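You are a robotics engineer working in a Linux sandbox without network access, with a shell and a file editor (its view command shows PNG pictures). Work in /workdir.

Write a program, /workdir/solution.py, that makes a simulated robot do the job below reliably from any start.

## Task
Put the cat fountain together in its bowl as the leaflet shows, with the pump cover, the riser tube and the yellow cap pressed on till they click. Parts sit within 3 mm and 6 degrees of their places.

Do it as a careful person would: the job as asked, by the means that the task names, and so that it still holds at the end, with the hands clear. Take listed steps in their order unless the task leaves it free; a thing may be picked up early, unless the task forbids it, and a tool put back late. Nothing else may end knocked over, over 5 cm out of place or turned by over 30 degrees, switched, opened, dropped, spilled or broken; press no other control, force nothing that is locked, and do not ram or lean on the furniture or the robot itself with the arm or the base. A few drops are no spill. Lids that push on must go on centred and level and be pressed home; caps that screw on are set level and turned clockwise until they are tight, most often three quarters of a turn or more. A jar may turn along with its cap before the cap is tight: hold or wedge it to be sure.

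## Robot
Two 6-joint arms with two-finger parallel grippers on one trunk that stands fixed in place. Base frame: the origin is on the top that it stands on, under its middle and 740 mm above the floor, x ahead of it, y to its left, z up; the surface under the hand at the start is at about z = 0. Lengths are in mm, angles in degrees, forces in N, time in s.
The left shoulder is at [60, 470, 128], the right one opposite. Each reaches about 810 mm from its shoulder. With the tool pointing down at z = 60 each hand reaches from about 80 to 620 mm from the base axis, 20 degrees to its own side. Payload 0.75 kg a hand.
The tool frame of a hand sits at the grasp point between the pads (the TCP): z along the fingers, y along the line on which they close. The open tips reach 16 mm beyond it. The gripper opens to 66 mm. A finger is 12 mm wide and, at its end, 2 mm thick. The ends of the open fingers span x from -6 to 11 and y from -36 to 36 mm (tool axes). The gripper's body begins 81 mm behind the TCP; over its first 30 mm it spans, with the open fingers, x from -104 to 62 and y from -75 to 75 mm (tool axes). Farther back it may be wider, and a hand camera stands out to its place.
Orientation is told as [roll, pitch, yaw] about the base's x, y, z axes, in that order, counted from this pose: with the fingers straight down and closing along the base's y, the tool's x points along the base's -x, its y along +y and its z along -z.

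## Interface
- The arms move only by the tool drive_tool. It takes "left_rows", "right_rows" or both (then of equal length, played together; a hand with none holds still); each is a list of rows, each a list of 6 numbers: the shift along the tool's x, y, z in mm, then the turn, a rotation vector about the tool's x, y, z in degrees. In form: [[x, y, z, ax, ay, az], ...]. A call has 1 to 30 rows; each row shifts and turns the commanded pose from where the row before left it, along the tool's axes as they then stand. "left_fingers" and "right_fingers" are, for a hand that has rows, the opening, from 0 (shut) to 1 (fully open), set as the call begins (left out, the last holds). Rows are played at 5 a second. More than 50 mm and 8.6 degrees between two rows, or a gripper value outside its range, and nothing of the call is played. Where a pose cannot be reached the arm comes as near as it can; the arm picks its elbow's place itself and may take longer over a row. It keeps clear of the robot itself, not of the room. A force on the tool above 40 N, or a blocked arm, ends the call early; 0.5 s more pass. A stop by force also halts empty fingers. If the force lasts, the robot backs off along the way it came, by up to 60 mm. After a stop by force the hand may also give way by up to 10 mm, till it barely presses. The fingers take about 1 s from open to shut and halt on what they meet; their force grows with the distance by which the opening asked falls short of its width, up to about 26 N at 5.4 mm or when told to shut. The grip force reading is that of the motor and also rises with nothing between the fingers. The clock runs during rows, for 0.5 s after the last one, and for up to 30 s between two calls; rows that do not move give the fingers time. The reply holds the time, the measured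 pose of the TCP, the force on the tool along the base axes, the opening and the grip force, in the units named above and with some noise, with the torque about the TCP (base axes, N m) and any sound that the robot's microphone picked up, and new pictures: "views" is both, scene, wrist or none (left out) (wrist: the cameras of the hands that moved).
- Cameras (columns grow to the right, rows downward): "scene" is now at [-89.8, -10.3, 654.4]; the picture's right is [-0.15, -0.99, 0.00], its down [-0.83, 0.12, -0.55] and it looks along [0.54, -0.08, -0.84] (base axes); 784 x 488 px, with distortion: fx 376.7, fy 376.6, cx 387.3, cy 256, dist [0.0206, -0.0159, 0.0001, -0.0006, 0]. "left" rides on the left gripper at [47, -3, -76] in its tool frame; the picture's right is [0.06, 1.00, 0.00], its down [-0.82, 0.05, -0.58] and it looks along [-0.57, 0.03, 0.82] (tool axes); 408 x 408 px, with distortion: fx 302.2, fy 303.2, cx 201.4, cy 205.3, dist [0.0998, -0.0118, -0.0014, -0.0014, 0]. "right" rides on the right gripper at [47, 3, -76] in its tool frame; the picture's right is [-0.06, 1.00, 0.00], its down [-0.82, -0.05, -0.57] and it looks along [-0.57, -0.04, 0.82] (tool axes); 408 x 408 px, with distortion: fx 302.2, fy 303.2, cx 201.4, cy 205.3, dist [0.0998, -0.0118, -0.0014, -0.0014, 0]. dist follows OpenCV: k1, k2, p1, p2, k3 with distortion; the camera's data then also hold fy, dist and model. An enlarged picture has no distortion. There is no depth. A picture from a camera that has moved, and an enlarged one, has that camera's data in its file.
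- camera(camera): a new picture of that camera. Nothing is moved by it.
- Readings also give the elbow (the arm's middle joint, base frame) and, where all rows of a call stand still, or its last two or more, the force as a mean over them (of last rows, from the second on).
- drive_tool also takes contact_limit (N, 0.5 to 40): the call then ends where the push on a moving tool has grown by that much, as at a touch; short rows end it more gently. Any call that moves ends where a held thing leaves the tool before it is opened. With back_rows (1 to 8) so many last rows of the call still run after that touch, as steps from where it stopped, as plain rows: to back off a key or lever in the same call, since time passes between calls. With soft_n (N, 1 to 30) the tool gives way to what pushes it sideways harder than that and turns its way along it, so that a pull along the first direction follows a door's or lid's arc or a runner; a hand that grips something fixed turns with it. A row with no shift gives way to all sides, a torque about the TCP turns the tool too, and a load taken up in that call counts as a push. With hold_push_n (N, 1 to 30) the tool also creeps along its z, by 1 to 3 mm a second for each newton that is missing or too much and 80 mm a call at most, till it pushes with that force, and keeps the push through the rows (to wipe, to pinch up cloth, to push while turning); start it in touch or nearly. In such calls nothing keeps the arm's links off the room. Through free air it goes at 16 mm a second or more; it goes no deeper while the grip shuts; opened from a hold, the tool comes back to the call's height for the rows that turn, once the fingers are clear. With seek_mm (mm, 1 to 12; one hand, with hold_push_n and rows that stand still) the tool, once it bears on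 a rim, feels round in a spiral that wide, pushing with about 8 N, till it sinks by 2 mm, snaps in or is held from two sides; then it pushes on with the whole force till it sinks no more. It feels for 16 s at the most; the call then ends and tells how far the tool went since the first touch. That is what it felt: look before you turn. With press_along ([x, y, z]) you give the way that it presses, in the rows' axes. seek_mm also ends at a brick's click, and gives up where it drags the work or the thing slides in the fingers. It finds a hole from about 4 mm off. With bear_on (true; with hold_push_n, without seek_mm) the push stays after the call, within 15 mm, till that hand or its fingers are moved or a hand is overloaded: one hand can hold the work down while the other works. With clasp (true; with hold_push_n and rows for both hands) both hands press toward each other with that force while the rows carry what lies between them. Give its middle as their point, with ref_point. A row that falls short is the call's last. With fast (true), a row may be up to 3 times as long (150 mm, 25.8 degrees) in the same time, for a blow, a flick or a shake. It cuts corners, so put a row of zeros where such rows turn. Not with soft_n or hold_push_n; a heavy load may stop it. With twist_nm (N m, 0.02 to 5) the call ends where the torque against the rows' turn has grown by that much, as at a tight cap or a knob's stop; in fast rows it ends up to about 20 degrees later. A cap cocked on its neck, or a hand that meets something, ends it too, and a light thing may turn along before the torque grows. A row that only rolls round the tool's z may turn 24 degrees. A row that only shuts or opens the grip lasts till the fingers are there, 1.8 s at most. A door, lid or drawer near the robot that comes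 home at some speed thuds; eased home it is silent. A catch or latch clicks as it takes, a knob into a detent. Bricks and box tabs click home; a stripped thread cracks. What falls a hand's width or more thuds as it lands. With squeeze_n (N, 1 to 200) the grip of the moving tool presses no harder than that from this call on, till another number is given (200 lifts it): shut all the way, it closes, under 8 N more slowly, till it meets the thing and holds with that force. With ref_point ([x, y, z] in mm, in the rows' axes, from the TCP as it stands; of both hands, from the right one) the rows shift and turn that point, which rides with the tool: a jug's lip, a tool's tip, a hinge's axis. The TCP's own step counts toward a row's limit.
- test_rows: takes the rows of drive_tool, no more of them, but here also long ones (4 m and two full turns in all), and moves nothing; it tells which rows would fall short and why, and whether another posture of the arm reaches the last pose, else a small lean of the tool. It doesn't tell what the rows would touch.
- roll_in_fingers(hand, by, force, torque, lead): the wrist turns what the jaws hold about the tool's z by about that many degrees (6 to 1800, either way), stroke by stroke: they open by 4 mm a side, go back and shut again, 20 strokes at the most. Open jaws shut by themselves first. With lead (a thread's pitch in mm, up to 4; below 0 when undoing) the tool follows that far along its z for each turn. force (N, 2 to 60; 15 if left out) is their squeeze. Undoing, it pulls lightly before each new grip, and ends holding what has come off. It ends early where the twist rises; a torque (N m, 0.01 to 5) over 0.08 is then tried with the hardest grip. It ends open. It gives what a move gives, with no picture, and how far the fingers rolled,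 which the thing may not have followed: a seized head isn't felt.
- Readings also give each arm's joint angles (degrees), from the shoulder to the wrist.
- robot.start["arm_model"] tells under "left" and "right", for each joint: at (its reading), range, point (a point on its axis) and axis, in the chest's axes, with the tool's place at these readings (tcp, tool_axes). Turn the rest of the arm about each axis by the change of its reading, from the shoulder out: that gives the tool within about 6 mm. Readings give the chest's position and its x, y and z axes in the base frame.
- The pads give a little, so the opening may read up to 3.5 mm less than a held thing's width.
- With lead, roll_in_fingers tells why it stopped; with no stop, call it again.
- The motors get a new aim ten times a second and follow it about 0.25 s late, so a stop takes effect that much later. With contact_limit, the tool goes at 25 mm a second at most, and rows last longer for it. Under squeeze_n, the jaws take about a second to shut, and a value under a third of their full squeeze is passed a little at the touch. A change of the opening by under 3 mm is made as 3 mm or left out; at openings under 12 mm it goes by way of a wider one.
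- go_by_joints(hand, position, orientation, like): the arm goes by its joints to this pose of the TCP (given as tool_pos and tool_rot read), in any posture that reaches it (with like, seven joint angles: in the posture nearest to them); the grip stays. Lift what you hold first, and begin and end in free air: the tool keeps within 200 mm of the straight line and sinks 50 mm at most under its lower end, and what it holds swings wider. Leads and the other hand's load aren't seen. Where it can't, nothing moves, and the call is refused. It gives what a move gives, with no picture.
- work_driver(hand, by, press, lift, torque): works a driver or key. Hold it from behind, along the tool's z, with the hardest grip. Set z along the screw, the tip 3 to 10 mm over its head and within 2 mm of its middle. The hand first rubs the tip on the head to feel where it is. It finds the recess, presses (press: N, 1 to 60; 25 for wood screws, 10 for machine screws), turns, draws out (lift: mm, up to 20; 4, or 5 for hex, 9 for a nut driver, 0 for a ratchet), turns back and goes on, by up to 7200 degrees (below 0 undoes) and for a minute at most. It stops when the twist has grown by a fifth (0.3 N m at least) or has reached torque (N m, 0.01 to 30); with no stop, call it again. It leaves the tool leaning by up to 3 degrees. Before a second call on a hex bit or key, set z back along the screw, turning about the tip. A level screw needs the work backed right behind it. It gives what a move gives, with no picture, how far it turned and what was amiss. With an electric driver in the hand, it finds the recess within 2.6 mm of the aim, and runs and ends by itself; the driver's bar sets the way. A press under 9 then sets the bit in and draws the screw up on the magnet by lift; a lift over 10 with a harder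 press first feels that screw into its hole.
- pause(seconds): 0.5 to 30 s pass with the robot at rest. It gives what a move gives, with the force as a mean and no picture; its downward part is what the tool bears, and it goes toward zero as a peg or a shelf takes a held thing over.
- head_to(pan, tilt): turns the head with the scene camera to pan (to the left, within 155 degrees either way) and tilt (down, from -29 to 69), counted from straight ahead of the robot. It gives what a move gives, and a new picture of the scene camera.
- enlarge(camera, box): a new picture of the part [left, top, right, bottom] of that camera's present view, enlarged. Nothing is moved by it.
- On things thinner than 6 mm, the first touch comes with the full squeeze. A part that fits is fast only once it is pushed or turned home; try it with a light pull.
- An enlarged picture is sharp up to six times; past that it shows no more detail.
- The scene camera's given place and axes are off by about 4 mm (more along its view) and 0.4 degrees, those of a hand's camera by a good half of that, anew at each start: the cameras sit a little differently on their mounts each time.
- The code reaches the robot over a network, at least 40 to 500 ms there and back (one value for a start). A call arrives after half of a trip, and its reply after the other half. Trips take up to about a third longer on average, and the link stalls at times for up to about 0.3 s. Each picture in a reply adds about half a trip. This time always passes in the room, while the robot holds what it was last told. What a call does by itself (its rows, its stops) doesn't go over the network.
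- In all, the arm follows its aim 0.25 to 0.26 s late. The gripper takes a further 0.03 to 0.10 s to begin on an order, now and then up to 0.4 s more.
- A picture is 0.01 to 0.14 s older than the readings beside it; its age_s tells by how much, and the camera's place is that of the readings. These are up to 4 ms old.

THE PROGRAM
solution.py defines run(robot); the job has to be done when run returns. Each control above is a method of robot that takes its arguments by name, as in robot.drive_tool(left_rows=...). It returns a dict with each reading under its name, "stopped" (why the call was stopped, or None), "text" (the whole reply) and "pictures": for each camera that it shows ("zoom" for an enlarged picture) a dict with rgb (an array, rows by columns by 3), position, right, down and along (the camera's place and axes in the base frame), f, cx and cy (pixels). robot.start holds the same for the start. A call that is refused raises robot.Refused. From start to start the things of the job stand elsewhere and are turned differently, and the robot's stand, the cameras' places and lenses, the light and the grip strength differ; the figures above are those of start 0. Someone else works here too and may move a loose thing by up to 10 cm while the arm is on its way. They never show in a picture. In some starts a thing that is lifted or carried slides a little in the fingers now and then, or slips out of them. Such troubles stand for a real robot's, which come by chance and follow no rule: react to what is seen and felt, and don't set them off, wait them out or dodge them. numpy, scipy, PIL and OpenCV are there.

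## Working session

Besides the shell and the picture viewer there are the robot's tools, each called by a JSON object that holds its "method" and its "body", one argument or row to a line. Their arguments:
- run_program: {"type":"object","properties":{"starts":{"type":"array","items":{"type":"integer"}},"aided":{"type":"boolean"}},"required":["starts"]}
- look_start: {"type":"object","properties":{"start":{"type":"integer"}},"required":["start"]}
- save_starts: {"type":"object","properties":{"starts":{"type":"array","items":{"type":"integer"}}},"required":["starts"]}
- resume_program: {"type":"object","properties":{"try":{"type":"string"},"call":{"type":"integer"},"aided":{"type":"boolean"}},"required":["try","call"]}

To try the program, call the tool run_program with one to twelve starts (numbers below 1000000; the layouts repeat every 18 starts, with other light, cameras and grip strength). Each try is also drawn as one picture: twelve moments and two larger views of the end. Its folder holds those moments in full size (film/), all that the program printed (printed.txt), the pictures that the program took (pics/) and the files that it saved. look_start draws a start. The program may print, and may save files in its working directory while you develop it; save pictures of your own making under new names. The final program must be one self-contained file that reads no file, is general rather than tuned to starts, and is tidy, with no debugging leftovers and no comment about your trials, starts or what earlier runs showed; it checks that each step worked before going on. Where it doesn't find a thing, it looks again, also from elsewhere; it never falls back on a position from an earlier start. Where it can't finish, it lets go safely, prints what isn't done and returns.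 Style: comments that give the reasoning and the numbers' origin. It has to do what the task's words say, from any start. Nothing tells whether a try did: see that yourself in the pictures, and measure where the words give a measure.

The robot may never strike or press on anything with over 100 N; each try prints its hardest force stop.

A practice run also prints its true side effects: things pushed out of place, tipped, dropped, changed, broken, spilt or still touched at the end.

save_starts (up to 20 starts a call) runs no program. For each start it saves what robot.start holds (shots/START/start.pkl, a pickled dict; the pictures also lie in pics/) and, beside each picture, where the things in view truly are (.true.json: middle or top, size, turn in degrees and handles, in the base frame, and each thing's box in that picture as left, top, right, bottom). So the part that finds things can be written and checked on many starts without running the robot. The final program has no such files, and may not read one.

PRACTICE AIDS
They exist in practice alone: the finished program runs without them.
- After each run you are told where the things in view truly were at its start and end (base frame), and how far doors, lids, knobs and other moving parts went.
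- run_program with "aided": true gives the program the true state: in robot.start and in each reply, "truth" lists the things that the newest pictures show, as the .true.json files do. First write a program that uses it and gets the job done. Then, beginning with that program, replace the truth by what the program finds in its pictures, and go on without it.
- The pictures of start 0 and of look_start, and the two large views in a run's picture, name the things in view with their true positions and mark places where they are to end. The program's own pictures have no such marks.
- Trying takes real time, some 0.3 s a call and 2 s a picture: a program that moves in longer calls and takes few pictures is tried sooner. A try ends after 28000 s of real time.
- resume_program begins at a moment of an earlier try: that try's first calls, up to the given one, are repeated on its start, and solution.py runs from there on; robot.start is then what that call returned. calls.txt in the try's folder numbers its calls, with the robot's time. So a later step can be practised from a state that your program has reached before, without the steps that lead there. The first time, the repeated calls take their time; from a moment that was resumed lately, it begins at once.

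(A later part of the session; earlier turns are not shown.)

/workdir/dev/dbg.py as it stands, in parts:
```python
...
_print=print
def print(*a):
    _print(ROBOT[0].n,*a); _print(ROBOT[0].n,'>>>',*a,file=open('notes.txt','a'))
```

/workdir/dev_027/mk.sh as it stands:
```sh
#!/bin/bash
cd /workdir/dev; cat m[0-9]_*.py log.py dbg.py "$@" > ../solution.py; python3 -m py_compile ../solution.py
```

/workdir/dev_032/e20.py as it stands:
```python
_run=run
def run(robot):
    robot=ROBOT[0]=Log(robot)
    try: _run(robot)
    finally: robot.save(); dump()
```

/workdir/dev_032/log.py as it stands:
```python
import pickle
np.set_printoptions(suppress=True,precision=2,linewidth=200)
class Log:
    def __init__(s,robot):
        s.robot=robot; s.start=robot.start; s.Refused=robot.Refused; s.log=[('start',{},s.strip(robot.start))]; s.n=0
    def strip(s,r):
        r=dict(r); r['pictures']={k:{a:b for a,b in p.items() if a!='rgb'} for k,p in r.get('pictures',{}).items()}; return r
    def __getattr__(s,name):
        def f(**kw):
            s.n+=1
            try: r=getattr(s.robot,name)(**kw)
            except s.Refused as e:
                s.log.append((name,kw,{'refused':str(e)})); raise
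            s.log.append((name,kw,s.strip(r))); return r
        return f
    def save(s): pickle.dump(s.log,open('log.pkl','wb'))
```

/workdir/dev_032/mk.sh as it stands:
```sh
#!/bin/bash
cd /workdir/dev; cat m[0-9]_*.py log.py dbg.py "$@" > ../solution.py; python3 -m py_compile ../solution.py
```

```bash
cd /workdir/dev; ./mk.sh e20.py; rm -rf /workdir/dev_040; mkdir /workdir/dev_040; cp m[0-9]_*.py log.py dbg.py e20.py e30.py /workdir/dev_040/
```

```text
(no output)
```

{"method": "run_program", "body": {
  "starts": [58,59,60,61,62,63,64,65,66,67,68,69]
}}

```text
start 58: the program ran to its end; ended at 987 s after 501 calls; force stops 0; side effects: none; picture: runs/041_start58/film.png
truly, at the start (base frame, mm): fountain bowl middle [285.0, -48.0, 36.0], turned -90.0 degrees; fountain pump middle [81.0, -298.0, 11.0], turned -144.0 degrees; impeller middle [71.0, 165.0, 11.0], turned 42.0 degrees; foam sleeve middle [144.0, -178.0, 13.0], turned 16.0 degrees; filter carrier middle [354.0, 179.0, 11.0], turned 69.0 degrees; filter cartridge middle [242.0, -419.0, 10.0], turned -177.0 degrees; filter cartridge middle [320.0, 401.0, 10.0], turned 104.0 degrees; drinking dish middle [289.0, -272.0, 11.0], turned -87.0 degrees; fountain flower middle [387.0, -411.0, 9.0], turned -105.0 degrees; pump cover middle [23.0, -203.0, 12.0], turned -160.0 degrees; riser tube middle [165.0, 296.0, 50.0], turned -92.0 degrees; bubbler cap middle [95.0, 278.0, 8.0], turned -151.0 degrees; leaflet middle [578.0, -1.0, 133.0], turned -90.0 degrees; drying holder middle [164.0, 270.0, 14.0], turned -92.0 degrees
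truly, at the end (base frame, mm): fountain bowl middle [285.0, -48.0, 36.0], turned -90.0 degrees; foam sleeve middle [285.0, -48.0, 28.0], turned 1.0 degrees; filter carrier middle [286.0, -47.0, 55.0], turned 119.0 degrees; filter cartridge middle [254.0, -66.0, 57.0], turned 119.0 degrees; drinking dish middle [285.0, -48.0, 77.0], turned -61.0 degrees; fountain flower middle [285.0, -48.0, 97.0], turned -61.0 degrees; bubbler cap middle [286.0, -48.0, 116.0], turned -137.0 degrees; drying holder middle [163.0, 271.0, 14.0], turned -92.0 degrees
501 The fountain is put together.

start 59: the simulator could not run this start; take another

start 60: the simulator could not run this start; take another

start 61: the program did not end by itself; ended at 32 s after 15 calls; force stops 0; side effects: none; picture: runs/041_start61/film.png
truly, at the start (base frame, mm): fountain bowl middle [261.0, 6.0, 36.0], turned -87.0 degrees; fountain pump middle [112.0, -69.0, 11.0], turned -154.0 degrees; impeller middle [95.0, 34.0, 11.0], turned -23.0 degrees; foam sleeve middle [22.0, 113.0, 13.0], turned -52.0 degrees; filter carrier middle [286.0, 205.0, 11.0], turned 89.0 degrees; filter cartridge middle [356.0, -426.0, 10.0], turned -68.0 degrees; filter cartridge middle [307.0, 388.0, 10.0], turned -174.0 degrees; drinking dish middle [321.0, -238.0, 11.0], turned -90.0 degrees; fountain flower middle [73.0, -267.0, 9.0], turned 121.0 degrees; pump cover middle [185.0, -381.0, 12.0], turned -79.0 degrees; riser tube middle [159.0, 315.0, 50.0], turned -87.0 degrees; bubbler cap middle [162.0, 189.0, 8.0], turned 34.0 degrees; leaflet middle [535.0, -17.0, 133.0], turned -88.0 degrees; drying holder middle [160.0, 289.0, 14.0], turned -87.0 degrees
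truly, at the end (base frame, mm): fountain bowl middle [261.0, 6.0, 36.0], turned -87.0 degrees; fountain pump middle [112.0, -69.0, 11.0], turned -154.0 degrees; impeller middle [95.0, 34.0, 11.0], turned -23.0 degrees; foam sleeve middle [22.0, 113.0, 13.0], turned -52.0 degrees; filter carrier middle [286.0, 205.0, 11.0], turned 89.0 degrees; filter cartridge middle [356.0, -426.0, 10.0], turned -68.0 degrees; filter cartridge middle [307.0, 388.0, 10.0], turned -174.0 degrees; drinking dish middle [321.0, -238.0, 11.0], turned -90.0 degrees; fountain flower middle [73.0, -267.0, 9.0], turned 121.0 degrees; pump cover middle [185.0, -381.0, 12.0], turned -79.0 degrees; riser tube middle [159.0, 315.0, 50.0], turned -87.0 degrees; bubbler cap middle [162.0, 189.0, 8.0], turned 34.0 degrees; drying holder middle [160.0, 289.0, 14.0], turned -87.0 degrees

start 62: the simulator could not run this start; take another

start 63: the simulator could not run this start; take another

start 64: the simulator could not run this start; take another

start 65: the program did not end by itself; ended at 25 s after 20 calls; force stops 0; side effects: none; picture: runs/041_start65/film.png
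truly, at the start (base frame, mm): fountain bowl middle [306.0, -116.0, 36.0], turned 94.0 degrees; fountain pump middle [190.0, -371.0, 11.0], turned 17.0 degrees; impeller middle [173.0, -92.0, 11.0], turned 50.0 degrees; foam sleeve middle [412.0, 256.0, 13.0], turned 168.0 degrees; filter carrier middle [407.0, 93.0, 11.0], turned -93.0 degrees; filter cartridge middle [435.0, -605.0, 10.0], turned 137.0 degrees; filter cartridge middle [594.0, 288.0, 10.0], turned 65.0 degrees; drinking dish middle [415.0, -305.0, 11.0], turned -90.0 degrees; fountain flower middle [274.0, -304.0, 9.0], turned -55.0 degrees; pump cover middle [319.0, -449.0, 12.0], turned 123.0 degrees; riser tube middle [164.0, 95.0, 50.0], turned -110.0 degrees; bubbler cap middle [246.0, 207.0, 8.0], turned 94.0 degrees; drying holder middle [155.0, 70.0, 14.0], turned -110.0 degrees; leaflet middle [649.0, -183.0, 133.0], turned -81.0 degrees
truly, at the end (base frame, mm): fountain bowl middle [306.0, -116.0, 36.0], turned 94.0 degrees; fountain pump middle [190.0, -371.0, 11.0], turned 17.0 degrees; impeller middle [173.0, -92.0, 11.0], turned 50.0 degrees; foam sleeve middle [412.0, 256.0, 13.0], turned 168.0 degrees; filter carrier middle [407.0, 93.0, 11.0], turned -93.0 degrees; filter cartridge middle [435.0, -605.0, 10.0], turned 137.0 degrees; filter cartridge middle [594.0, 288.0, 10.0], turned 65.0 degrees; drinking dish middle [415.0, -305.0, 11.0], turned -90.0 degrees; fountain flower middle [274.0, -304.0, 9.0], turned -55.0 degrees; pump cover middle [319.0, -449.0, 12.0], turned 123.0 degrees; riser tube middle [164.0, 95.0, 50.0], turned -110.0 degrees; bubbler cap middle [246.0, 207.0, 8.0], turned 94.0 degrees; drying holder middle [155.0, 70.0, 14.0], turned -110.0 degrees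; leaflet middle [649.0, -183.0, 133.0], turned -81.0 degrees

start 66: the program ran to its end; ended at 1186 s after 609 calls; force stops 0; side effects: none; picture: runs/041_start66/film.png
truly, at the start (base frame, mm): fountain bowl middle [317.0, -102.0, 36.0], turned -95.0 degrees; fountain pump middle [135.0, -214.0, 11.0], turned -88.0 degrees; impeller middle [264.0, 29.0, 11.0], turned 131.0 degrees; foam sleeve middle [18.0, 231.0, 13.0], turned -132.0 degrees; filter carrier middle [430.0, 88.0, 11.0], turned -90.0 degrees; filter cartridge middle [452.0, -561.0, 10.0], turned -75.0 degrees; filter cartridge middle [332.0, 292.0, 10.0], turned -96.0 degrees; drinking dish middle [397.0, -333.0, 11.0], turned 3.0 degrees; fountain flower middle [206.0, -366.0, 9.0], turned -65.0 degrees; pump cover middle [279.0, -551.0, 12.0], turned 47.0 degrees; riser tube middle [127.0, 173.0, 50.0], turned -63.0 degrees; bubbler cap middle [282.0, 405.0, 8.0], turned 102.0 degrees; drying holder middle [139.0, 150.0, 14.0], turned -63.0 degrees; leaflet middle [660.0, -206.0, 133.0], turned -84.0 degrees
truly, at the end (base frame, mm): fountain bowl middle [317.0, -102.0, 36.0], turned -95.0 degrees; filter carrier middle [318.0, -103.0, 55.0], turned -120.0 degrees; filter cartridge middle [286.0, -83.0, 57.0], turned 61.0 degrees; drinking dish middle [317.0, -102.0, 77.0], turned 30.0 degrees; fountain flower middle [317.0, -103.0, 97.0], turned -59.0 degrees; pump cover middle [317.0, -102.0, 38.0], turned 120.0 degrees; bubbler cap middle [317.0, -102.0, 116.0], turned 11.0 degrees; drying holder middle [139.0, 149.0, 14.0], turned -63.0 degrees
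609 The fountain is put together.

start 67: the simulator could not run this start; take another

start 68: the program did not end by itself; ended at 50 s after 20 calls; force stops 0; side effects: none; picture: runs/041_start68/film.png
truly, at the start (base frame, mm): fountain bowl middle [401.0, -10.0, 36.0], turned -94.0 degrees; fountain pump middle [48.0, -280.0, 11.0], turned -65.0 degrees; impeller middle [506.0, 370.0, 11.0], turned 163.0 degrees; foam sleeve middle [251.0, -46.0, 13.0], turned 179.0 degrees; filter carrier middle [390.0, 178.0, 11.0], turned -88.0 degrees; filter cartridge middle [526.0, -402.0, 10.0], turned -40.0 degrees; filter cartridge middle [358.0, 420.0, 10.0], turned 69.0 degrees; drinking dish middle [415.0, -205.0, 11.0], turned -90.0 degrees; fountain flower middle [247.0, -233.0, 9.0], turned -176.0 degrees; pump cover middle [295.0, -394.0, 12.0], turned -162.0 degrees; riser tube middle [209.0, 192.0, 50.0], turned -61.0 degrees; bubbler cap middle [111.0, 248.0, 8.0], turned 158.0 degrees; drying holder middle [222.0, 169.0, 14.0], turned -61.0 degrees; leaflet middle [619.0, 110.0, 133.0], turned -88.0 degrees
truly, at the end (base frame, mm): fountain bowl middle [401.0, -10.0, 36.0], turned -94.0 degrees; fountain pump middle [48.0, -280.0, 11.0], turned -65.0 degrees; impeller middle [506.0, 370.0, 11.0], turned 163.0 degrees; foam sleeve middle [251.0, -46.0, 13.0], turned 179.0 degrees; filter carrier middle [390.0, 178.0, 11.0], turned -88.0 degrees; filter cartridge middle [526.0, -402.0, 10.0], turned -40.0 degrees; filter cartridge middle [358.0, 420.0, 10.0], turned 69.0 degrees; drinking dish middle [415.0, -205.0, 11.0], turned -90.0 degrees; fountain flower middle [247.0, -233.0, 9.0], turned -176.0 degrees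; pump cover middle [295.0, -394.0, 12.0], turned -162.0 degrees; riser tube middle [209.0, 192.0, 50.0], turned -61.0 degrees; bubbler cap middle [111.0, 248.0, 8.0], turned 158.0 degrees; leaflet middle [619.0, 110.0, 133.0], turned -88.0 degrees; drying holder middle [222.0, 169.0, 14.0], turned -61.0 degrees

start 69: the program did not end by itself; ended at 34 s after 20 calls; force stops 0; side effects: none; picture: runs/041_start69/film.png
truly, at the start (base frame, mm): fountain bowl middle [322.0, -150.0, 36.0], turned -92.0 degrees; fountain pump middle [161.0, -191.0, 11.0], turned -173.0 degrees; impeller middle [420.0, 278.0, 11.0], turned 88.0 degrees; foam sleeve middle [151.0, 241.0, 13.0], turned -47.0 degrees; filter carrier middle [383.0, 83.0, 11.0], turned -1.0 degrees; filter cartridge middle [272.0, -617.0, 10.0], turned 131.0 degrees; filter cartridge middle [290.0, 250.0, 10.0], turned 5.0 degrees; drinking dish middle [348.0, -405.0, 11.0], turned -80.0 degrees; fountain flower middle [95.0, -337.0, 9.0], turned -165.0 degrees; pump cover middle [191.0, -491.0, 12.0], turned -90.0 degrees; riser tube middle [184.0, 65.0, 50.0], turned -96.0 degrees; bubbler cap middle [249.0, -29.0, 8.0], turned 36.0 degrees; drying holder middle [181.0, 40.0, 14.0], turned -96.0 degrees; leaflet middle [611.0, -111.0, 133.0], turned -97.0 degrees
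truly, at the end (base frame, mm): fountain bowl middle [322.0, -150.0, 36.0], turned -92.0 degrees; fountain pump middle [161.0, -191.0, 11.0], turned -173.0 degrees; impeller middle [420.0, 278.0, 11.0], turned 88.0 degrees; foam sleeve middle [151.0, 241.0, 13.0], turned -47.0 degrees; filter carrier middle [383.0, 83.0, 11.0], turned -1.0 degrees; filter cartridge middle [272.0, -617.0, 10.0], turned 131.0 degrees; filter cartridge middle [290.0, 250.0, 10.0], turned 5.0 degrees; drinking dish middle [348.0, -405.0, 11.0], turned -80.0 degrees; fountain flower middle [95.0, -337.0, 9.0], turned -165.0 degrees; pump cover middle [191.0, -491.0, 12.0], turned -90.0 degrees; riser tube middle [184.0, 65.0, 50.0], turned -96.0 degrees; bubbler cap middle [249.0, -29.0, 8.0], turned 36.0 degrees; drying holder middle [181.0, 40.0, 14.0], turned -96.0 degrees; leaflet middle [611.0, -111.0, 133.0], turned -97.0 degrees
```

```bash
cd /workdir/runs; ls -d 041*; for s in 61 65 68 69; do echo == $s; ls 041_start$s; cat 041_start$s/printed.txt | tail -20; tail -5 041_start$s/calls.txt; done; free -m; nproc; cat /sys/fs/cgroup/memory.max /sys/fs/cgroup/memory.peak /sys/fs/cgroup/memory.events 2>/dev/null; df -h /workdir | tail -1
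```

```text
041_start58
041_start59
041_start60
041_start61
041_start62
041_start63
041_start64
041_start65
041_start66
041_start67
041_start68
041_start69
== 61
calls.txt
film
film.png
notes.txt
pics
printed.txt
solution.py
11 27.2 s enlarge
12 27.6 s enlarge
13 28.9 s enlarge
14 30.6 s enlarge
15 32.2 s enlarge
== 65
calls.txt
film
film.png
notes.txt
pics
printed.txt
solution.py
16 15.8 s enlarge
17 16.6 s enlarge
18 16.9 s enlarge
19 21.1 s drive_tool
20 25.3 s drive_tool
== 68
calls.txt
film
film.png
notes.txt
pics
printed.txt
solution.py
16 20.1 s enlarge
17 25.5 s drive_tool
18 29.8 s drive_tool
19 34.8 s drive_tool
20 49.6 s drive_tool
== 69
calls.txt
film
film.png
notes.txt
pics
printed.txt
solution.py
16 16.0 s enlarge
17 19.9 s drive_tool
18 24.2 s drive_tool
19 28.4 s drive_tool
20 33.6 s drive_tool
               total        used        free      shared  buff/cache   available
Mem:            3984         382        3571          13         266        3602
Swap:              0           0           0
2
/dev/vda        252G  6.1G   76G   8% /
```

```bash
cd /workdir/runs; for s in 59 60 62; do ls -la 041_start$s; done; cat 041_start61/notes.txt 041_start68/notes.txt; cat 041_start68/calls.txt; dmesg 2>/dev/null | tail -20; ps aux --sort=-rss | head
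```

```text
total 124
drwxr-xr-x   4 agent agent   4096 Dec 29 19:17 .
drwxr-xr-x 106 agent agent   4096 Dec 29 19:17 ..
drwxr-xr-x   2 agent agent   4096 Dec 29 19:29 .link
-rw-r--r--   1 agent agent    990 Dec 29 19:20 notes.txt
drwxr-xr-x   2 agent agent   4096 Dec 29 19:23 pics
-rw-r--r--   1 agent agent      0 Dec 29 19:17 printed.txt
-rw-r--r--   1 agent agent 103846 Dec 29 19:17 solution.py
total 124
drwxr-xr-x   4 agent agent   4096 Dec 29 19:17 .
drwxr-xr-x 106 agent agent   4096 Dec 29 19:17 ..
drwxr-xr-x   2 agent agent   4096 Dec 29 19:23 .link
-rw-r--r--   1 agent agent    990 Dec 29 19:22 notes.txt
drwxr-xr-x   2 agent agent   4096 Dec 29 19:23 pics
-rw-r--r--   1 agent agent      0 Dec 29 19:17 printed.txt
-rw-r--r--   1 agent agent 103846 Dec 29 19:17 solution.py
total 124
drwxr-xr-x   4 agent agent   4096 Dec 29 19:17 .
drwxr-xr-x 106 agent agent   4096 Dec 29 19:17 ..
drwxr-xr-x   2 agent agent   4096 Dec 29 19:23 .link
-rw-r--r--   1 agent agent    985 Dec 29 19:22 notes.txt
drwxr-xr-x   2 agent agent   4096 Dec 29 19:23 pics
-rw-r--r--   1 agent agent      0 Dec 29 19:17 printed.txt
-rw-r--r--   1 agent agent 103846 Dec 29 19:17 solution.py
4 confirm bowl 0.87/475 d[0. 0. 0. 0. 0. 0.] [263.1 9.6 0.2] 0
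4 leaflet 0.88/112 d[0. 0. 0. 0. 0. 0.] [442.2 -14.8 0.4] 1
5 confirm drinking dish 0.77/404 d[0. 0. 0. 0. 0. 0.] [ 323.1 -235. 1.3] 30
6 confirm filter carrier 0.54/590 d[0. 0. 0. 0. 0. 0.] [288.4 208.7 0.7] 89
7 confirm filter cartridge 0.75/181 d[0. 0. 0. 0. 0. 0.] [306.9 432.3 -3. ] -84
8 confirm filter cartridge 0.71/253 d[0. 0. 0. 0. 0. 0.] [ 326.5 -440.5 -4.3] 22
9 confirm foam sleeve 0.95/334 d[0. 0. 0. 0. 0. 0.] [ 23.2 116.4 -0.8] 0
10 confirm flower 0.91/226 d[0. 0. 0. 0. 0. 0.] [ 74.4 -264.9 0.1] 61
11 confirm pump 0.70/249 d[0. 0. 0. 0. 0. 0.] [114.3 -66.3 -2.5] 0
12 confirm pump cover 0.82/249 d[0. 0. 0. 0. 0. 0.] [ 187.1 -378.7 0.2] 0
13 confirm yellow cap 0.90/107 d[0. 0. 0. 0. 0. 0.] [164. 192.4 -0.3] 0
14 confirm impeller 0.22/147 d[0. 0. 0. 0. 0. 0.] [164. 325.4 -2.5] 21
15 confirm impeller 0.73/164 d[0. 0. 0. 0. 0. 0.] [95.9 36.9 2. ] 67
4 confirm bowl 0.85/464 d[0. 0. 0. 0. 0. 0.] [407.2 -12. -4.1] 0
4 leaflet 0.87/109 d[0. 0. 0. 0. 0. 0.] [528. 104.7 -3.9] 3
5 confirm drinking dish 0.75/431 d[0. 0. 0. 0. 0. 0.] [ 420.4 -206.7 -3.5] 30
6 confirm filter carrier 0.62/594 d[0. 0. 0. 0. 0. 0.] [395.7 177. -4.6] 92
7 confirm filter cartridge 0.72/218 d[0. 0. 0. 0. 0. 0.] [402.5 409.2 -9. ] 159
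8 confirm filter cartridge 0.73/222 d[0. 0. 0. 0. 0. 0.] [ 507.9 -433.6 -4.1] 50
9 confirm foam sleeve 0.95/330 d[0. 0. 0. 0. 0. 0.] [256.9 -47.5 -5. ] 0
10 confirm flower 0.89/223 d[0. 0. 0. 0. 0. 0.] [ 251.5 -234.6 -2.8] 4
11 confirm pump 0.69/302 d[0. 0. 0. 0. 0. 0.] [ 52.9 -283.1 -6.6] 0
12 confirm pump cover 0.81/261 d[0. 0. 0. 0. 0. 0.] [ 300.7 -396.1 -4.2] 0
13 confirm yellow cap 0.88/125 d[0. 0. 0. 0. 0. 0.] [116.5 247.5 -4.3] 0
14 confirm impeller 0.77/119 d[0. 0. 0. 0. 0. 0.] [512.5 369.2 -4.8] 73
15 confirm riser tube 0.86/164 d[0. 0. 0. 0. 0. 0.] [212.3 189.9 12.5] 0
16 rim 0.87/284 d[-0.5 0.1 0.3 -0. 0.1 -0. ]
1 1.8 s go_by_joints
2 3.8 s go_by_joints
3 5.2 s head_to
4 5.7 s enlarge
5 7.3 s enlarge
6 8.2 s enlarge
7 10.9 s enlarge
8 12.3 s enlarge
9 13.4 s enlarge
10 14.3 s enlarge
11 15.4 s enlarge
12 16.3 s enlarge
13 17.4 s enlarge
14 18.4 s enlarge
15 19.4 s enlarge
16 20.1 s enlarge
17 25.5 s drive_tool
18 29.8 s drive_tool
19 34.8 s drive_tool
20 49.6 s drive_tool
USER       PID %CPU %MEM    VSZ   RSS TTY      STAT START   TIME COMMAND
root         1  0.4  0.3  66220 14152 ?        S<Ll 09:41   2:40 /process_api --firecracker-init --addr 0.0.0.0:2024 --max-ws-buffer-size 32768 --block-local-connections --log-vsock-port 5002 --control-vsock-port 5001 --listen-vsock-port 2024 --tcp-readiness-only --auth-required
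agent    31514  0.0  0.1   7112  4220 ?        R    19:48   0:00 ps aux --sort=-rss
agent      434  0.0  0.0   6128  3592 ?        Ss   09:41   0:00 bash /dev/fd/3
agent    31504  0.0  0.0   6128  3332 ?        S    19:48   0:00 bash /dev/fd/3
agent    31515  0.0  0.0   7696  3128 ?        S    19:48   0:00 head
agent    31505  0.0  0.0   5868  2904 ?        S    19:48   0:00 bash /dev/fd/3
root         2  0.0  0.0      0     0 ?        S    09:41   0:00 [kthreadd]
```

```bash
cd /workdir/dev; cat >> dbg.py <<'EOF'
_dump=dump
def dump():
    import resource,time; _print('peak MB',resource.getrusage(resource.RUSAGE_SELF).ru_maxrss//1024,'cpu s',round(time.process_time())); _dump()
EOF
./mk.sh e20.py
```

```text
(no output)
```

{"method": "run_program", "body": {
  "starts": [61,65,68,69]
}}

```text
start 61: the program ran to its end; ended at 917 s after 516 calls; force stops 0; side effects: none; picture: runs/042_start61/film.png
truly, at the start (base frame, mm): fountain bowl middle [261.0, 6.0, 36.0], turned -87.0 degrees; fountain pump middle [112.0, -69.0, 11.0], turned -154.0 degrees; impeller middle [95.0, 34.0, 11.0], turned -23.0 degrees; foam sleeve middle [22.0, 113.0, 13.0], turned -52.0 degrees; filter carrier middle [286.0, 205.0, 11.0], turned 89.0 degrees; filter cartridge middle [356.0, -426.0, 10.0], turned -68.0 degrees; filter cartridge middle [307.0, 388.0, 10.0], turned -174.0 degrees; drinking dish middle [321.0, -238.0, 11.0], turned -90.0 degrees; fountain flower middle [73.0, -267.0, 9.0], turned 121.0 degrees; pump cover middle [185.0, -381.0, 12.0], turned -79.0 degrees; riser tube middle [159.0, 315.0, 50.0], turned -87.0 degrees; bubbler cap middle [162.0, 189.0, 8.0], turned 34.0 degrees; leaflet middle [535.0, -17.0, 133.0], turned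 -88.0 degrees; drying holder middle [160.0, 289.0, 14.0], turned -87.0 degrees
truly, at the end (base frame, mm): fountain bowl middle [261.0, 6.0, 36.0], turned -87.0 degrees; filter carrier middle [260.0, 6.0, 55.0], turned 120.0 degrees; drinking dish middle [260.0, 6.0, 77.0], turned -60.0 degrees; fountain flower middle [260.0, 6.0, 97.0], turned 119.0 degrees; pump cover middle [261.0, 6.0, 38.0], turned -37.0 degrees; bubbler cap middle [261.0, 6.0, 116.0], turned 49.0 degrees; drying holder middle [160.0, 290.0, 14.0], turned -87.0 degrees
516 The fountain is put together.
peak MB 590 cpu s 64

start 65: the program ran to its end; ended at 1038 s after 649 calls; force stops 0; side effects: none; picture: runs/042_start65/film.png
truly, at the start (base frame, mm): fountain bowl middle [306.0, -116.0, 36.0], turned 94.0 degrees; fountain pump middle [190.0, -371.0, 11.0], turned 17.0 degrees; impeller middle [173.0, -92.0, 11.0], turned 50.0 degrees; foam sleeve middle [412.0, 256.0, 13.0], turned 168.0 degrees; filter carrier middle [407.0, 93.0, 11.0], turned -93.0 degrees; filter cartridge middle [435.0, -605.0, 10.0], turned 137.0 degrees; filter cartridge middle [594.0, 288.0, 10.0], turned 65.0 degrees; drinking dish middle [415.0, -305.0, 11.0], turned -90.0 degrees; fountain flower middle [274.0, -304.0, 9.0], turned -55.0 degrees; pump cover middle [319.0, -449.0, 12.0], turned 123.0 degrees; riser tube middle [164.0, 95.0, 50.0], turned -110.0 degrees; bubbler cap middle [246.0, 207.0, 8.0], turned 94.0 degrees; drying holder middle [155.0, 70.0, 14.0], turned -110.0 degrees; leaflet middle [649.0, -183.0, 133.0], turned -81.0 degrees
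truly, at the end (base frame, mm): fountain bowl middle [306.0, -116.0, 36.0], turned 94.0 degrees; impeller middle [307.0, -116.0, 25.0], turned 151.0 degrees; filter cartridge middle [341.0, -136.0, 57.0], turned -119.0 degrees; drinking dish middle [306.0, -116.0, 77.0], turned -60.0 degrees; fountain flower middle [307.0, -116.0, 97.0], turned -61.0 degrees; pump cover middle [307.0, -116.0, 38.0], turned -180.0 degrees; bubbler cap middle [307.0, -116.0, 116.0], turned 50.0 degrees
459 Trouble: the filter cartridge is not seated
649 The fountain is put together.
peak MB 585 cpu s 102

start 68: the program ran to its end; ended at 1010 s after 521 calls; force stops 0; side effects: none; picture: runs/042_start68/film.png
truly, at the start (base frame, mm): fountain bowl middle [401.0, -10.0, 36.0], turned -94.0 degrees; fountain pump middle [48.0, -280.0, 11.0], turned -65.0 degrees; impeller middle [506.0, 370.0, 11.0], turned 163.0 degrees; foam sleeve middle [251.0, -46.0, 13.0], turned 179.0 degrees; filter carrier middle [390.0, 178.0, 11.0], turned -88.0 degrees; filter cartridge middle [526.0, -402.0, 10.0], turned -40.0 degrees; filter cartridge middle [358.0, 420.0, 10.0], turned 69.0 degrees; drinking dish middle [415.0, -205.0, 11.0], turned -90.0 degrees; fountain flower middle [247.0, -233.0, 9.0], turned -176.0 degrees; pump cover middle [295.0, -394.0, 12.0], turned -162.0 degrees; riser tube middle [209.0, 192.0, 50.0], turned -61.0 degrees; bubbler cap middle [111.0, 248.0, 8.0], turned 158.0 degrees; drying holder middle [222.0, 169.0, 14.0], turned -61.0 degrees; leaflet middle [619.0, 110.0, 133.0], turned -88.0 degrees
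truly, at the end (base frame, mm): fountain bowl middle [401.0, -11.0, 36.0], turned -94.0 degrees; foam sleeve middle [402.0, -11.0, 28.0], turned 179.0 degrees; filter carrier middle [402.0, -11.0, 55.0], turned -74.0 degrees; filter cartridge middle [440.0, 0.0, 57.0], turned -74.0 degrees; drinking dish middle [401.0, -11.0, 77.0], turned -75.0 degrees; fountain flower middle [402.0, -11.0, 97.0], turned 165.0 degrees; bubbler cap middle [402.0, -11.0, 116.0], turned -22.0 degrees; drying holder middle [222.0, 170.0, 14.0], turned -62.0 degrees
521 The fountain is put together.
peak MB 542 cpu s 87

start 69: the program ran to its end; ended at 922 s after 585 calls; force stops 0; side effects: none; picture: runs/042_start69/film.png
truly, at the start (base frame, mm): fountain bowl middle [322.0, -150.0, 36.0], turned -92.0 degrees; fountain pump middle [161.0, -191.0, 11.0], turned -173.0 degrees; impeller middle [420.0, 278.0, 11.0], turned 88.0 degrees; foam sleeve middle [151.0, 241.0, 13.0], turned -47.0 degrees; filter carrier middle [383.0, 83.0, 11.0], turned -1.0 degrees; filter cartridge middle [272.0, -617.0, 10.0], turned 131.0 degrees; filter cartridge middle [290.0, 250.0, 10.0], turned 5.0 degrees; drinking dish middle [348.0, -405.0, 11.0], turned -80.0 degrees; fountain flower middle [95.0, -337.0, 9.0], turned -165.0 degrees; pump cover middle [191.0, -491.0, 12.0], turned -90.0 degrees; riser tube middle [184.0, 65.0, 50.0], turned -96.0 degrees; bubbler cap middle [249.0, -29.0, 8.0], turned 36.0 degrees; drying holder middle [181.0, 40.0, 14.0], turned -96.0 degrees; leaflet middle [611.0, -111.0, 133.0], turned -97.0 degrees
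truly, at the end (base frame, mm): fountain bowl middle [322.0, -150.0, 36.0], turned -92.0 degrees; filter cartridge middle [351.0, -176.0, 57.0], turned -135.0 degrees; drinking dish middle [322.0, -150.0, 77.0], turned -45.0 degrees; fountain flower middle [322.0, -150.0, 97.0], turned 165.0 degrees; bubbler cap middle [322.0, -151.0, 117.0], turned 52.0 degrees
585 The fountain is put together.
peak MB 539 cpu s 80
```

```bash
cd /workdir/runs; awk '$1>=415 && $1<=530' 042_start65/notes.txt | cut -c1-150; echo; tail -22 042_start69/notes.txt | cut -c1-150; for d in 041_start58 041_start66 042_*; do echo $d $(grep -c heard $d/notes.txt) $(grep heard $d/notes.txt | cut -c1-60| tr '\n' '|'); done
```

```text
417 PLAN filter cartridge right 10 0
418 rim 0.87/278 d[-0.2 -0. 0. -0. 0. 0. ]
421 sight bowl 0.88/115 d[ 0.2 0.6 0.2 -0.1 -0.1 -0. ]
422 sight filter carrier 0.54/337 d[-0.9 0.1 1. -0.7 -1.9 0.1]
426 pick filter cartridge 0.69/186 d[-2.7 5.7 0.5 -0.4 0.3 -0.8]
429 pick filter cartridge 0.62/141 d[-0.4 0.1 0. -0.5 -0.1 -0.1]
436 grip [-0.6 -0.1 -0.9] 6.7 8
438 hold filter cartridge 0.65/79 d[-0.4 0.5 -0.1 0.1 -0.1 0.2]
444 rim 0.79/152 d[-0.2 -0. 0. -0. 0. 0. ]
447 hold filter cartridge 0.63/78 d[-0.1 -0.1 0.4 -0. -0.9 -0. ]
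453 lined up [-0.4 -0.1 -3.1 -0.6 0.4 -0.1]
454 down 9.3 [-0.2 -0.5 9.8 -0.3 -0. -0.1] [ 0. 0.9 -0.8]
455 down -2.0 [ 0.6 0.9 0.1 0.3 -0.2 -0.1] [0.1 1.7 0.5]
459 inspect filter cartridge 0.57/212 d[ 1.3 -1.3 4.6 0.4 1.9 -0.3]
459 >>> Trouble: the filter cartridge is not seated
462 rim 0.84/166 d[ 0.1 0.1 -0. 0. 0. -0. ]
463 rim 0.90/278 d[-0.2 -0.2 -0. 0. 0. -0. ]
464 leaflet 0.92/110 d[0. 0. 0. 0. 0. 0.] [ 560.5 -196.1 -2.4] 8
466 confirm drinking dish 0.73/432 d[0. 0. 0. 0. 0. 0.] [ 418.9 -304.8 -0.4] 30
467 confirm flower 0.83/202 d[0. 0. 0. 0. 0. 0.] [ 276.9 -303.5 1.1] 5
468 confirm yellow cap 0.88/103 d[0. 0. 0. 0. 0. 0.] [252.7 208.8 -2.1] 0
468 PLAN filter cartridge right 9 0
469 rim 0.88/278 d[-0.1 -0.1 -0. 0. 0. -0. ]
472 sight bowl 0.94/115 d[-0. -0.3 0.4 -0. -0. 0. ]
473 sight filter carrier 0.42/348 d[ 4.5 -1.1 2. 0.3 1.7 -0.1]
478 pick filter cartridge 0.59/184 d[-0. -0.5 0. 0.8 0.5 0.2]
480 pick filter cartridge 0.59/138 d[-0. -0.4 -0.3 1. 1.9 -0.2]
483 grip [-0.2 -0. -1.7] 6.7 8
485 hold filter cartridge 0.69/67 d[ 1.5 1.8 -3.6 0.1 -0.4 -0.2]
490 rim 0.79/152 d[-0.2 -0. 0. -0. 0. 0. ]
493 hold filter cartridge 0.69/65 d[ 0.6 0.3 0.1 -0.2 -2.1 0. ]
496 lined up [ 0.6 0.5 -1.2 -0.3 0. -0. ]
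497 down 9.3 [-0.4 -0.4 8.2 -0.4 0.1 0.1] [ 0.5 0.1 -0.4]
498 down -2.0 [ 0.5 0.3 -0.9 0.1 -0.1 0. ] [0.4 0.1 1.9]
502 inspect filter cartridge 0.62/185 d[0.1 0.1 0.6 1.9 0.7 0.7]
502 PLAN drinking dish right 0 0
503 rim 0.88/136 d[-0. -0.1 -0. 0. 0. -0. ]
507 sight bowl 0.90/146 d[-0.1 -0.2 -0.3 -0. 0. 0. ]
508 sight riser tube 0.61/177 d[-0.2 -0.7 0.7 1.1 2.1 -0. ]
511 pick drinking dish 0.74/276 d[-2.9 -2.2 1.5 -0.1 -0.5 -0.6]
513 pick drinking dish 0.71/219 d[-0.3 -0.1 0.5 -0.2 -0.3 0. ]
521 grip [ 0.8 0. -0.9] 27.2 28
523 hold drinking dish 0.85/124 d[ 1. -0.1 -1.4 -0.3 -0.9 0.2]
528 rim 0.83/140 d[-0. -0.1 0. 0. 0. -0. ]

530 down 18.4 [ 0.4 0.2 17.7 0. -0.2 0.1] [ 2. 1.2 -0.6]
531 down -2.0 [-0.5 -0.7 -1.9 0. -0. 0. ] [-0.6 -0.3 -0.6]
535 inspect flower 0.72/342 d[-0.6 -0.6 -0.3 -0.1 0.3 0.4]
535 PLAN yellow cap right 3 0
536 rim 0.45/204 d[ 0.3 -0.2 -0. 0. 0. -0. ]
539 sight drinking dish 0.76/242 d[ 0. -0.2 -1.1 -0.1 -0. -0. ]
540 sight riser tube 0.52/122 d[-0.1 0. 0.2 -0. -0. 0. ]
544 pick yellow cap 0.92/202 d[-1.6 -0.1 3.2 0.2 0.1 -0. ]
546 pick yellow cap 0.90/275 d[ 0.1 -0.1 -0.1 0.2 -0.1 -0. ]
550 grip [-0.5 1. 0.1] 22.0 23
552 hold yellow cap 0.92/170 d[ 0. -0.6 -0.3 0.1 -0.1 0. ]
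556 rim 0.45/211 d[ 0.3 -0.2 -0. 0. 0. -0. ]
559 hold yellow cap 0.88/169 d[ 0. -0.1 0.1 -0.1 -0. 0. ]
564 lined up [-0.3 0.1 -1.8 -0.8 0.5 -0. ]
565 down -2.0 [ 0.3 0.6 1.2 0.4 -0.3 -0.1] [0. 1.7 4.6]
569 inspect yellow cap 0.89/278 d[ 0.5 0.2 1.9 0.1 -0. -0. ]
572 inspect yellow cap 0.88/275 d[-0.2 0.2 -0.2 -0. 0. -0. ]
579 push 18 right 0 [-0.9 0.3 0.5] [-0.3 -0.5 4.6]
580 pushed [-1. -0.2 0.6]
581 heard snap
584 inspect yellow cap 0.90/278 d[-0.5 -0.7 0. -0. 0. 0. ]
585 >>> The fountain is put together.
041_start58 3 161 heard snap|248 heard snap|496 heard snap|
041_start66 3 154 heard snap|287 heard snap|604 heard snap|
042_start61 3 171 heard snap|274 heard snap|511 heard snap|
042_start65 3 165 heard snap|287 heard snap|644 heard snap|
042_start68 3 160 heard snap|264 heard snap|516 heard snap|
042_start69 3 181 heard snap|308 heard snap|581 heard snap|
```

```bash
cd /workdir/runs; for d in 041_start58 041_start66 042_start61 042_start65 042_start68 037_*; do echo $d; tail -9 $d/notes.txt | cut -c1-120 | grep -E 'inspect|push|heard|down'; done; cd 042_start69; python3 - <<'EOF'
import pickle
L=pickle.load(open('log.pkl','rb'))
for i in range(579,583):
    n,kw,r=L[i]; print(i,n,r.get('heard'),r.get('right_tool_pos'),r.get('right_wrist_force'),r['text'][:300].replace('\n',' | '))
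EOF
ls film
```

```text
041_start58
483 down -2.0 [ 0.1 -0.5 0.9 -0.3 -0. 0.1] [-0.2 1.2 1.7]
487 inspect yellow cap 0.88/281 d[ 0.1 -0.2 0.7 -0.1 -0.1 0. ]
491 inspect yellow cap 0.90/278 d[ 0. -0.7 0.3 0.2 0. 0. ]
495 push 18 right 0 [ 0.9 0.9 -0.3] [-1.8 -3. 1.4]
496 heard snap
496 pushed [ 0.7 -0.1 -1.5]
500 inspect yellow cap 0.88/274 d[ 0.5 -0.1 -1.3 -0. 0. 0. ]
041_start66
591 down -2.0 [ 0. 0.2 1.3 0.4 -0.2 -0.1] [-0.8 -0.6 1.6]
595 inspect yellow cap 0.90/280 d[ 0.4 -0. 1.7 0.1 -0. 0. ]
598 inspect yellow cap 0.87/279 d[-0. 0.2 0. -0. 0. 0. ]
603 push 18 right 0 [0.6 0.8 0.5] [-2.1 -2.5 4.3]
604 heard snap
604 pushed [ 1.2 1. -0.6]
608 inspect yellow cap 0.88/277 d[-0.3 -0.4 -1.3 -0. -0. -0. ]
042_start61
497 down -2.0 [ 0.1 -0.5 -0.4 -0.1 -0. -0. ] [0. 0.1 0.3]
501 inspect yellow cap 0.90/275 d[ 0.3 -0.3 -0.4 -0. -0.1 0. ]
504 inspect yellow cap 0.91/278 d[ 0.1 0.1 0.1 -0.1 0. -0. ]
510 push 18 left 0 [ 0.3 -0.7 -1.3] [-1. 2. 2.5]
511 heard snap
511 pushed [ 0.1 0.8 -1.5]
515 inspect yellow cap 0.92/275 d[ 0.3 -0.1 -1.3 -0. -0. 0. ]
042_start65
631 down -2.0 [ 0.6 0.2 3.3 0.5 -0.5 0.1] [0. 0.2 3.4]
635 inspect yellow cap 0.86/280 d[ 0.5 0.2 3.2 0.1 -0.1 -0. ]
638 inspect yellow cap 0.85/279 d[ 0.1 -0.1 0.1 -0.1 -0. -0. ]
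643 push 18 right 0 [0.8 1.3 2.3] [-1.4 -0.8 5.5]
644 heard snap
644 pushed [0.4 1.2 1.1]
648 inspect yellow cap 0.87/275 d[-0.4 0.1 -1.2 0.1 0. 0. ]
042_start68
500 down -2.0 [-0.1 0. 1. -0.4 -0.3 0. ] [ 0.7 -1.2 0. ]
504 inspect yellow cap 0.89/221 d[-0.1 -0.2 1.3 -0.4 -0.1 0. ]
509 inspect yellow cap 0.89/279 d[ 0.2 0.4 -0.4 0.4 0.2 -0. ]
515 push 18 right 15 [ 0.2 1.2 -0.2] [-1.6 -1.4 2.4]
516 heard snap
516 pushed [-0.6 1. -1.4]
520 inspect yellow cap 0.88/279 d[ 0. 0. -1.1 -0. 0. 0. ]
037_start48
595 down -2.0 [ 0.4 0.4 0.4 0.3 -0.3 -0. ] [0.5 1. 2.7]
599 inspect yellow cap 0.90/278 d[ 0.5 0.3 0.7 0.3 0. -0. ]
602 inspect yellow cap 0.88/278 d[ 0.2 -0.1 -0.2 -0.1 0. 0. ]
613 push 18 right 0 [ 0. 0.1 -0.5] [-2. -1.2 1.9]
614 heard snap
614 pushed [-0.3 -0.8 -1.5]
618 inspect yellow cap 0.89/276 d[-0.5 0.3 -1.2 -0.1 -0.1 -0. ]
037_start50
522 down -1.6 [ 0.3 -0.9 1.9 -0.5 -0.3 0. ] [ 1. -2. 1.8]
526 inspect yellow cap 0.94/261 d[ 0.4 0.5 1.9 -0.2 0.2 -0. ]
531 inspect yellow cap 0.86/281 d[ 0.1 -0.8 0.2 0.1 -0. -0. ]
544 push 18 right 15 [1.5 0.7 1. ] [0.5 0.8 4.4]
545 heard snap
545 pushed [1.3 0.2 0.1]
549 inspect yellow cap 0.84/276 d[-0.2 -0. -1.1 0. -0. -0. ]
037_start52
506 down -1.8 [ 1.3 1. 1.5 0.4 -0.3 -0.1] [0.7 1.6 4.3]
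510 inspect yellow cap 0.90/278 d[ 0.6 0.3 1.7 0.2 0. -0. ]
513 inspect yellow cap 0.89/278 d[ 0.2 0.2 0.1 -0. 0. 0. ]
516 push 18 right 0 [0.2 0.2 0.4] [-1.1 -1.3 3.7]
517 heard snap
517 pushed [ 0. -0.3 -0.5]
521 inspect yellow cap 0.90/275 d[-0.1 -0.6 -1.2 -0. 0. 0. ]
037_start57
556 down -2.0 [ 0.5 0.4 1.8 0.4 -0.2 -0. ] [ 0.5 -0.1 3.4]
560 inspect yellow cap 0.88/282 d[-0.3 -0.4 2. -0.1 0.1 0. ]
563 inspect yellow cap 0.88/278 d[-0.2 0.1 0. 0. 0. -0. ]
571 push 18 right 0 [-0.1 -0.6 1.1] [-2.2 -2.8 4.1]
572 heard snap
572 pushed [-0.7 -0.7 -0.2]
576 inspect yellow cap 0.88/278 d[-0.2 -0.1 -1.4 0.2 -0.1 0. ]
579 drive_tool None [324.0, -145.0, 141.0] [-0.3, -0.5, 4.6] clock: 910.9 | left_tool_pos: [301.8, 466.0, 241.0] | left_tool_rot: [-1.2, -1.5, -1.0] | left_wrist_force: [0.0, 0.1, -1.2] | left_wrist_torque: [-0.01, -0.01, -0.01] | left_gripper_width: 65.7 | left_gripper_force: 0.0 | left_joint angles: [-0.1, -23.1, 0.0, 110.5, 1.2, 91.2, -1.1] | left_elbow: [-3.2, 469.9, 427
580 drive_tool None [323.9, -145.5, 141.1] [0.1, 0.2, 2.3] clock: 912.4 | left_tool_pos: [301.8, 466.0, 241.0] | left_tool_rot: [-1.2, -1.5, -1.0] | left_wrist_force: [-0.9, -0.1, 0.1] | left_wrist_torque: [0.01, -0.01, 0.02] | left_gripper_width: 65.7 | left_gripper_force: 0.0 | left_joint angles: [-0.1, -23.1, 0.0, 110.5, 1.2, 91.2, -1.1] | left_elbow: [-3.2, 469.9, 427.
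581 drive_tool snap [323.5, -146.4, 170.7] [0.2, -0.1, -0.6] clock: 914.4 | left_tool_pos: [301.8, 466.0, 241.0] | left_tool_rot: [-1.2, -1.5, -1.0] | left_wrist_force: [0.1, 0.0, 0.6] | left_wrist_torque: [0.01, -0.02, 0.02] | left_gripper_width: 65.7 | left_gripper_force: 0.0 | left_joint angles: [-0.1, -23.1, 0.0, 110.5, 1.2, 91.2, -1.1] | left_elbow: [-3.2, 469.9, 427.0]
582 drive_tool None [324.7, -146.1, 175.4] [-0.4, -1.1, -0.7] clock: 916.0 | left_tool_pos: [301.8, 466.0, 241.0] | left_tool_rot: [-1.2, -1.5, -1.0] | left_wrist_force: [0.7, 0.6, 0.6] | left_wrist_torque: [-0.01, 0.01, 0.02] | left_gripper_width: 65.7 | left_gripper_force: 0.0 | left_joint angles: [-0.1, -23.1, 0.0, 110.5, 1.2, 91.2, -1.1] | left_elbow: [-3.2, 469.9, 427.0]
00_0s.png
01_39s.png
02_72s.png
03_115s.png
04_167s.png
05_216s.png
06_300s.png
07_381s.png
08_523s.png
09_719s.png
10_798s.png
11_922s.png
```

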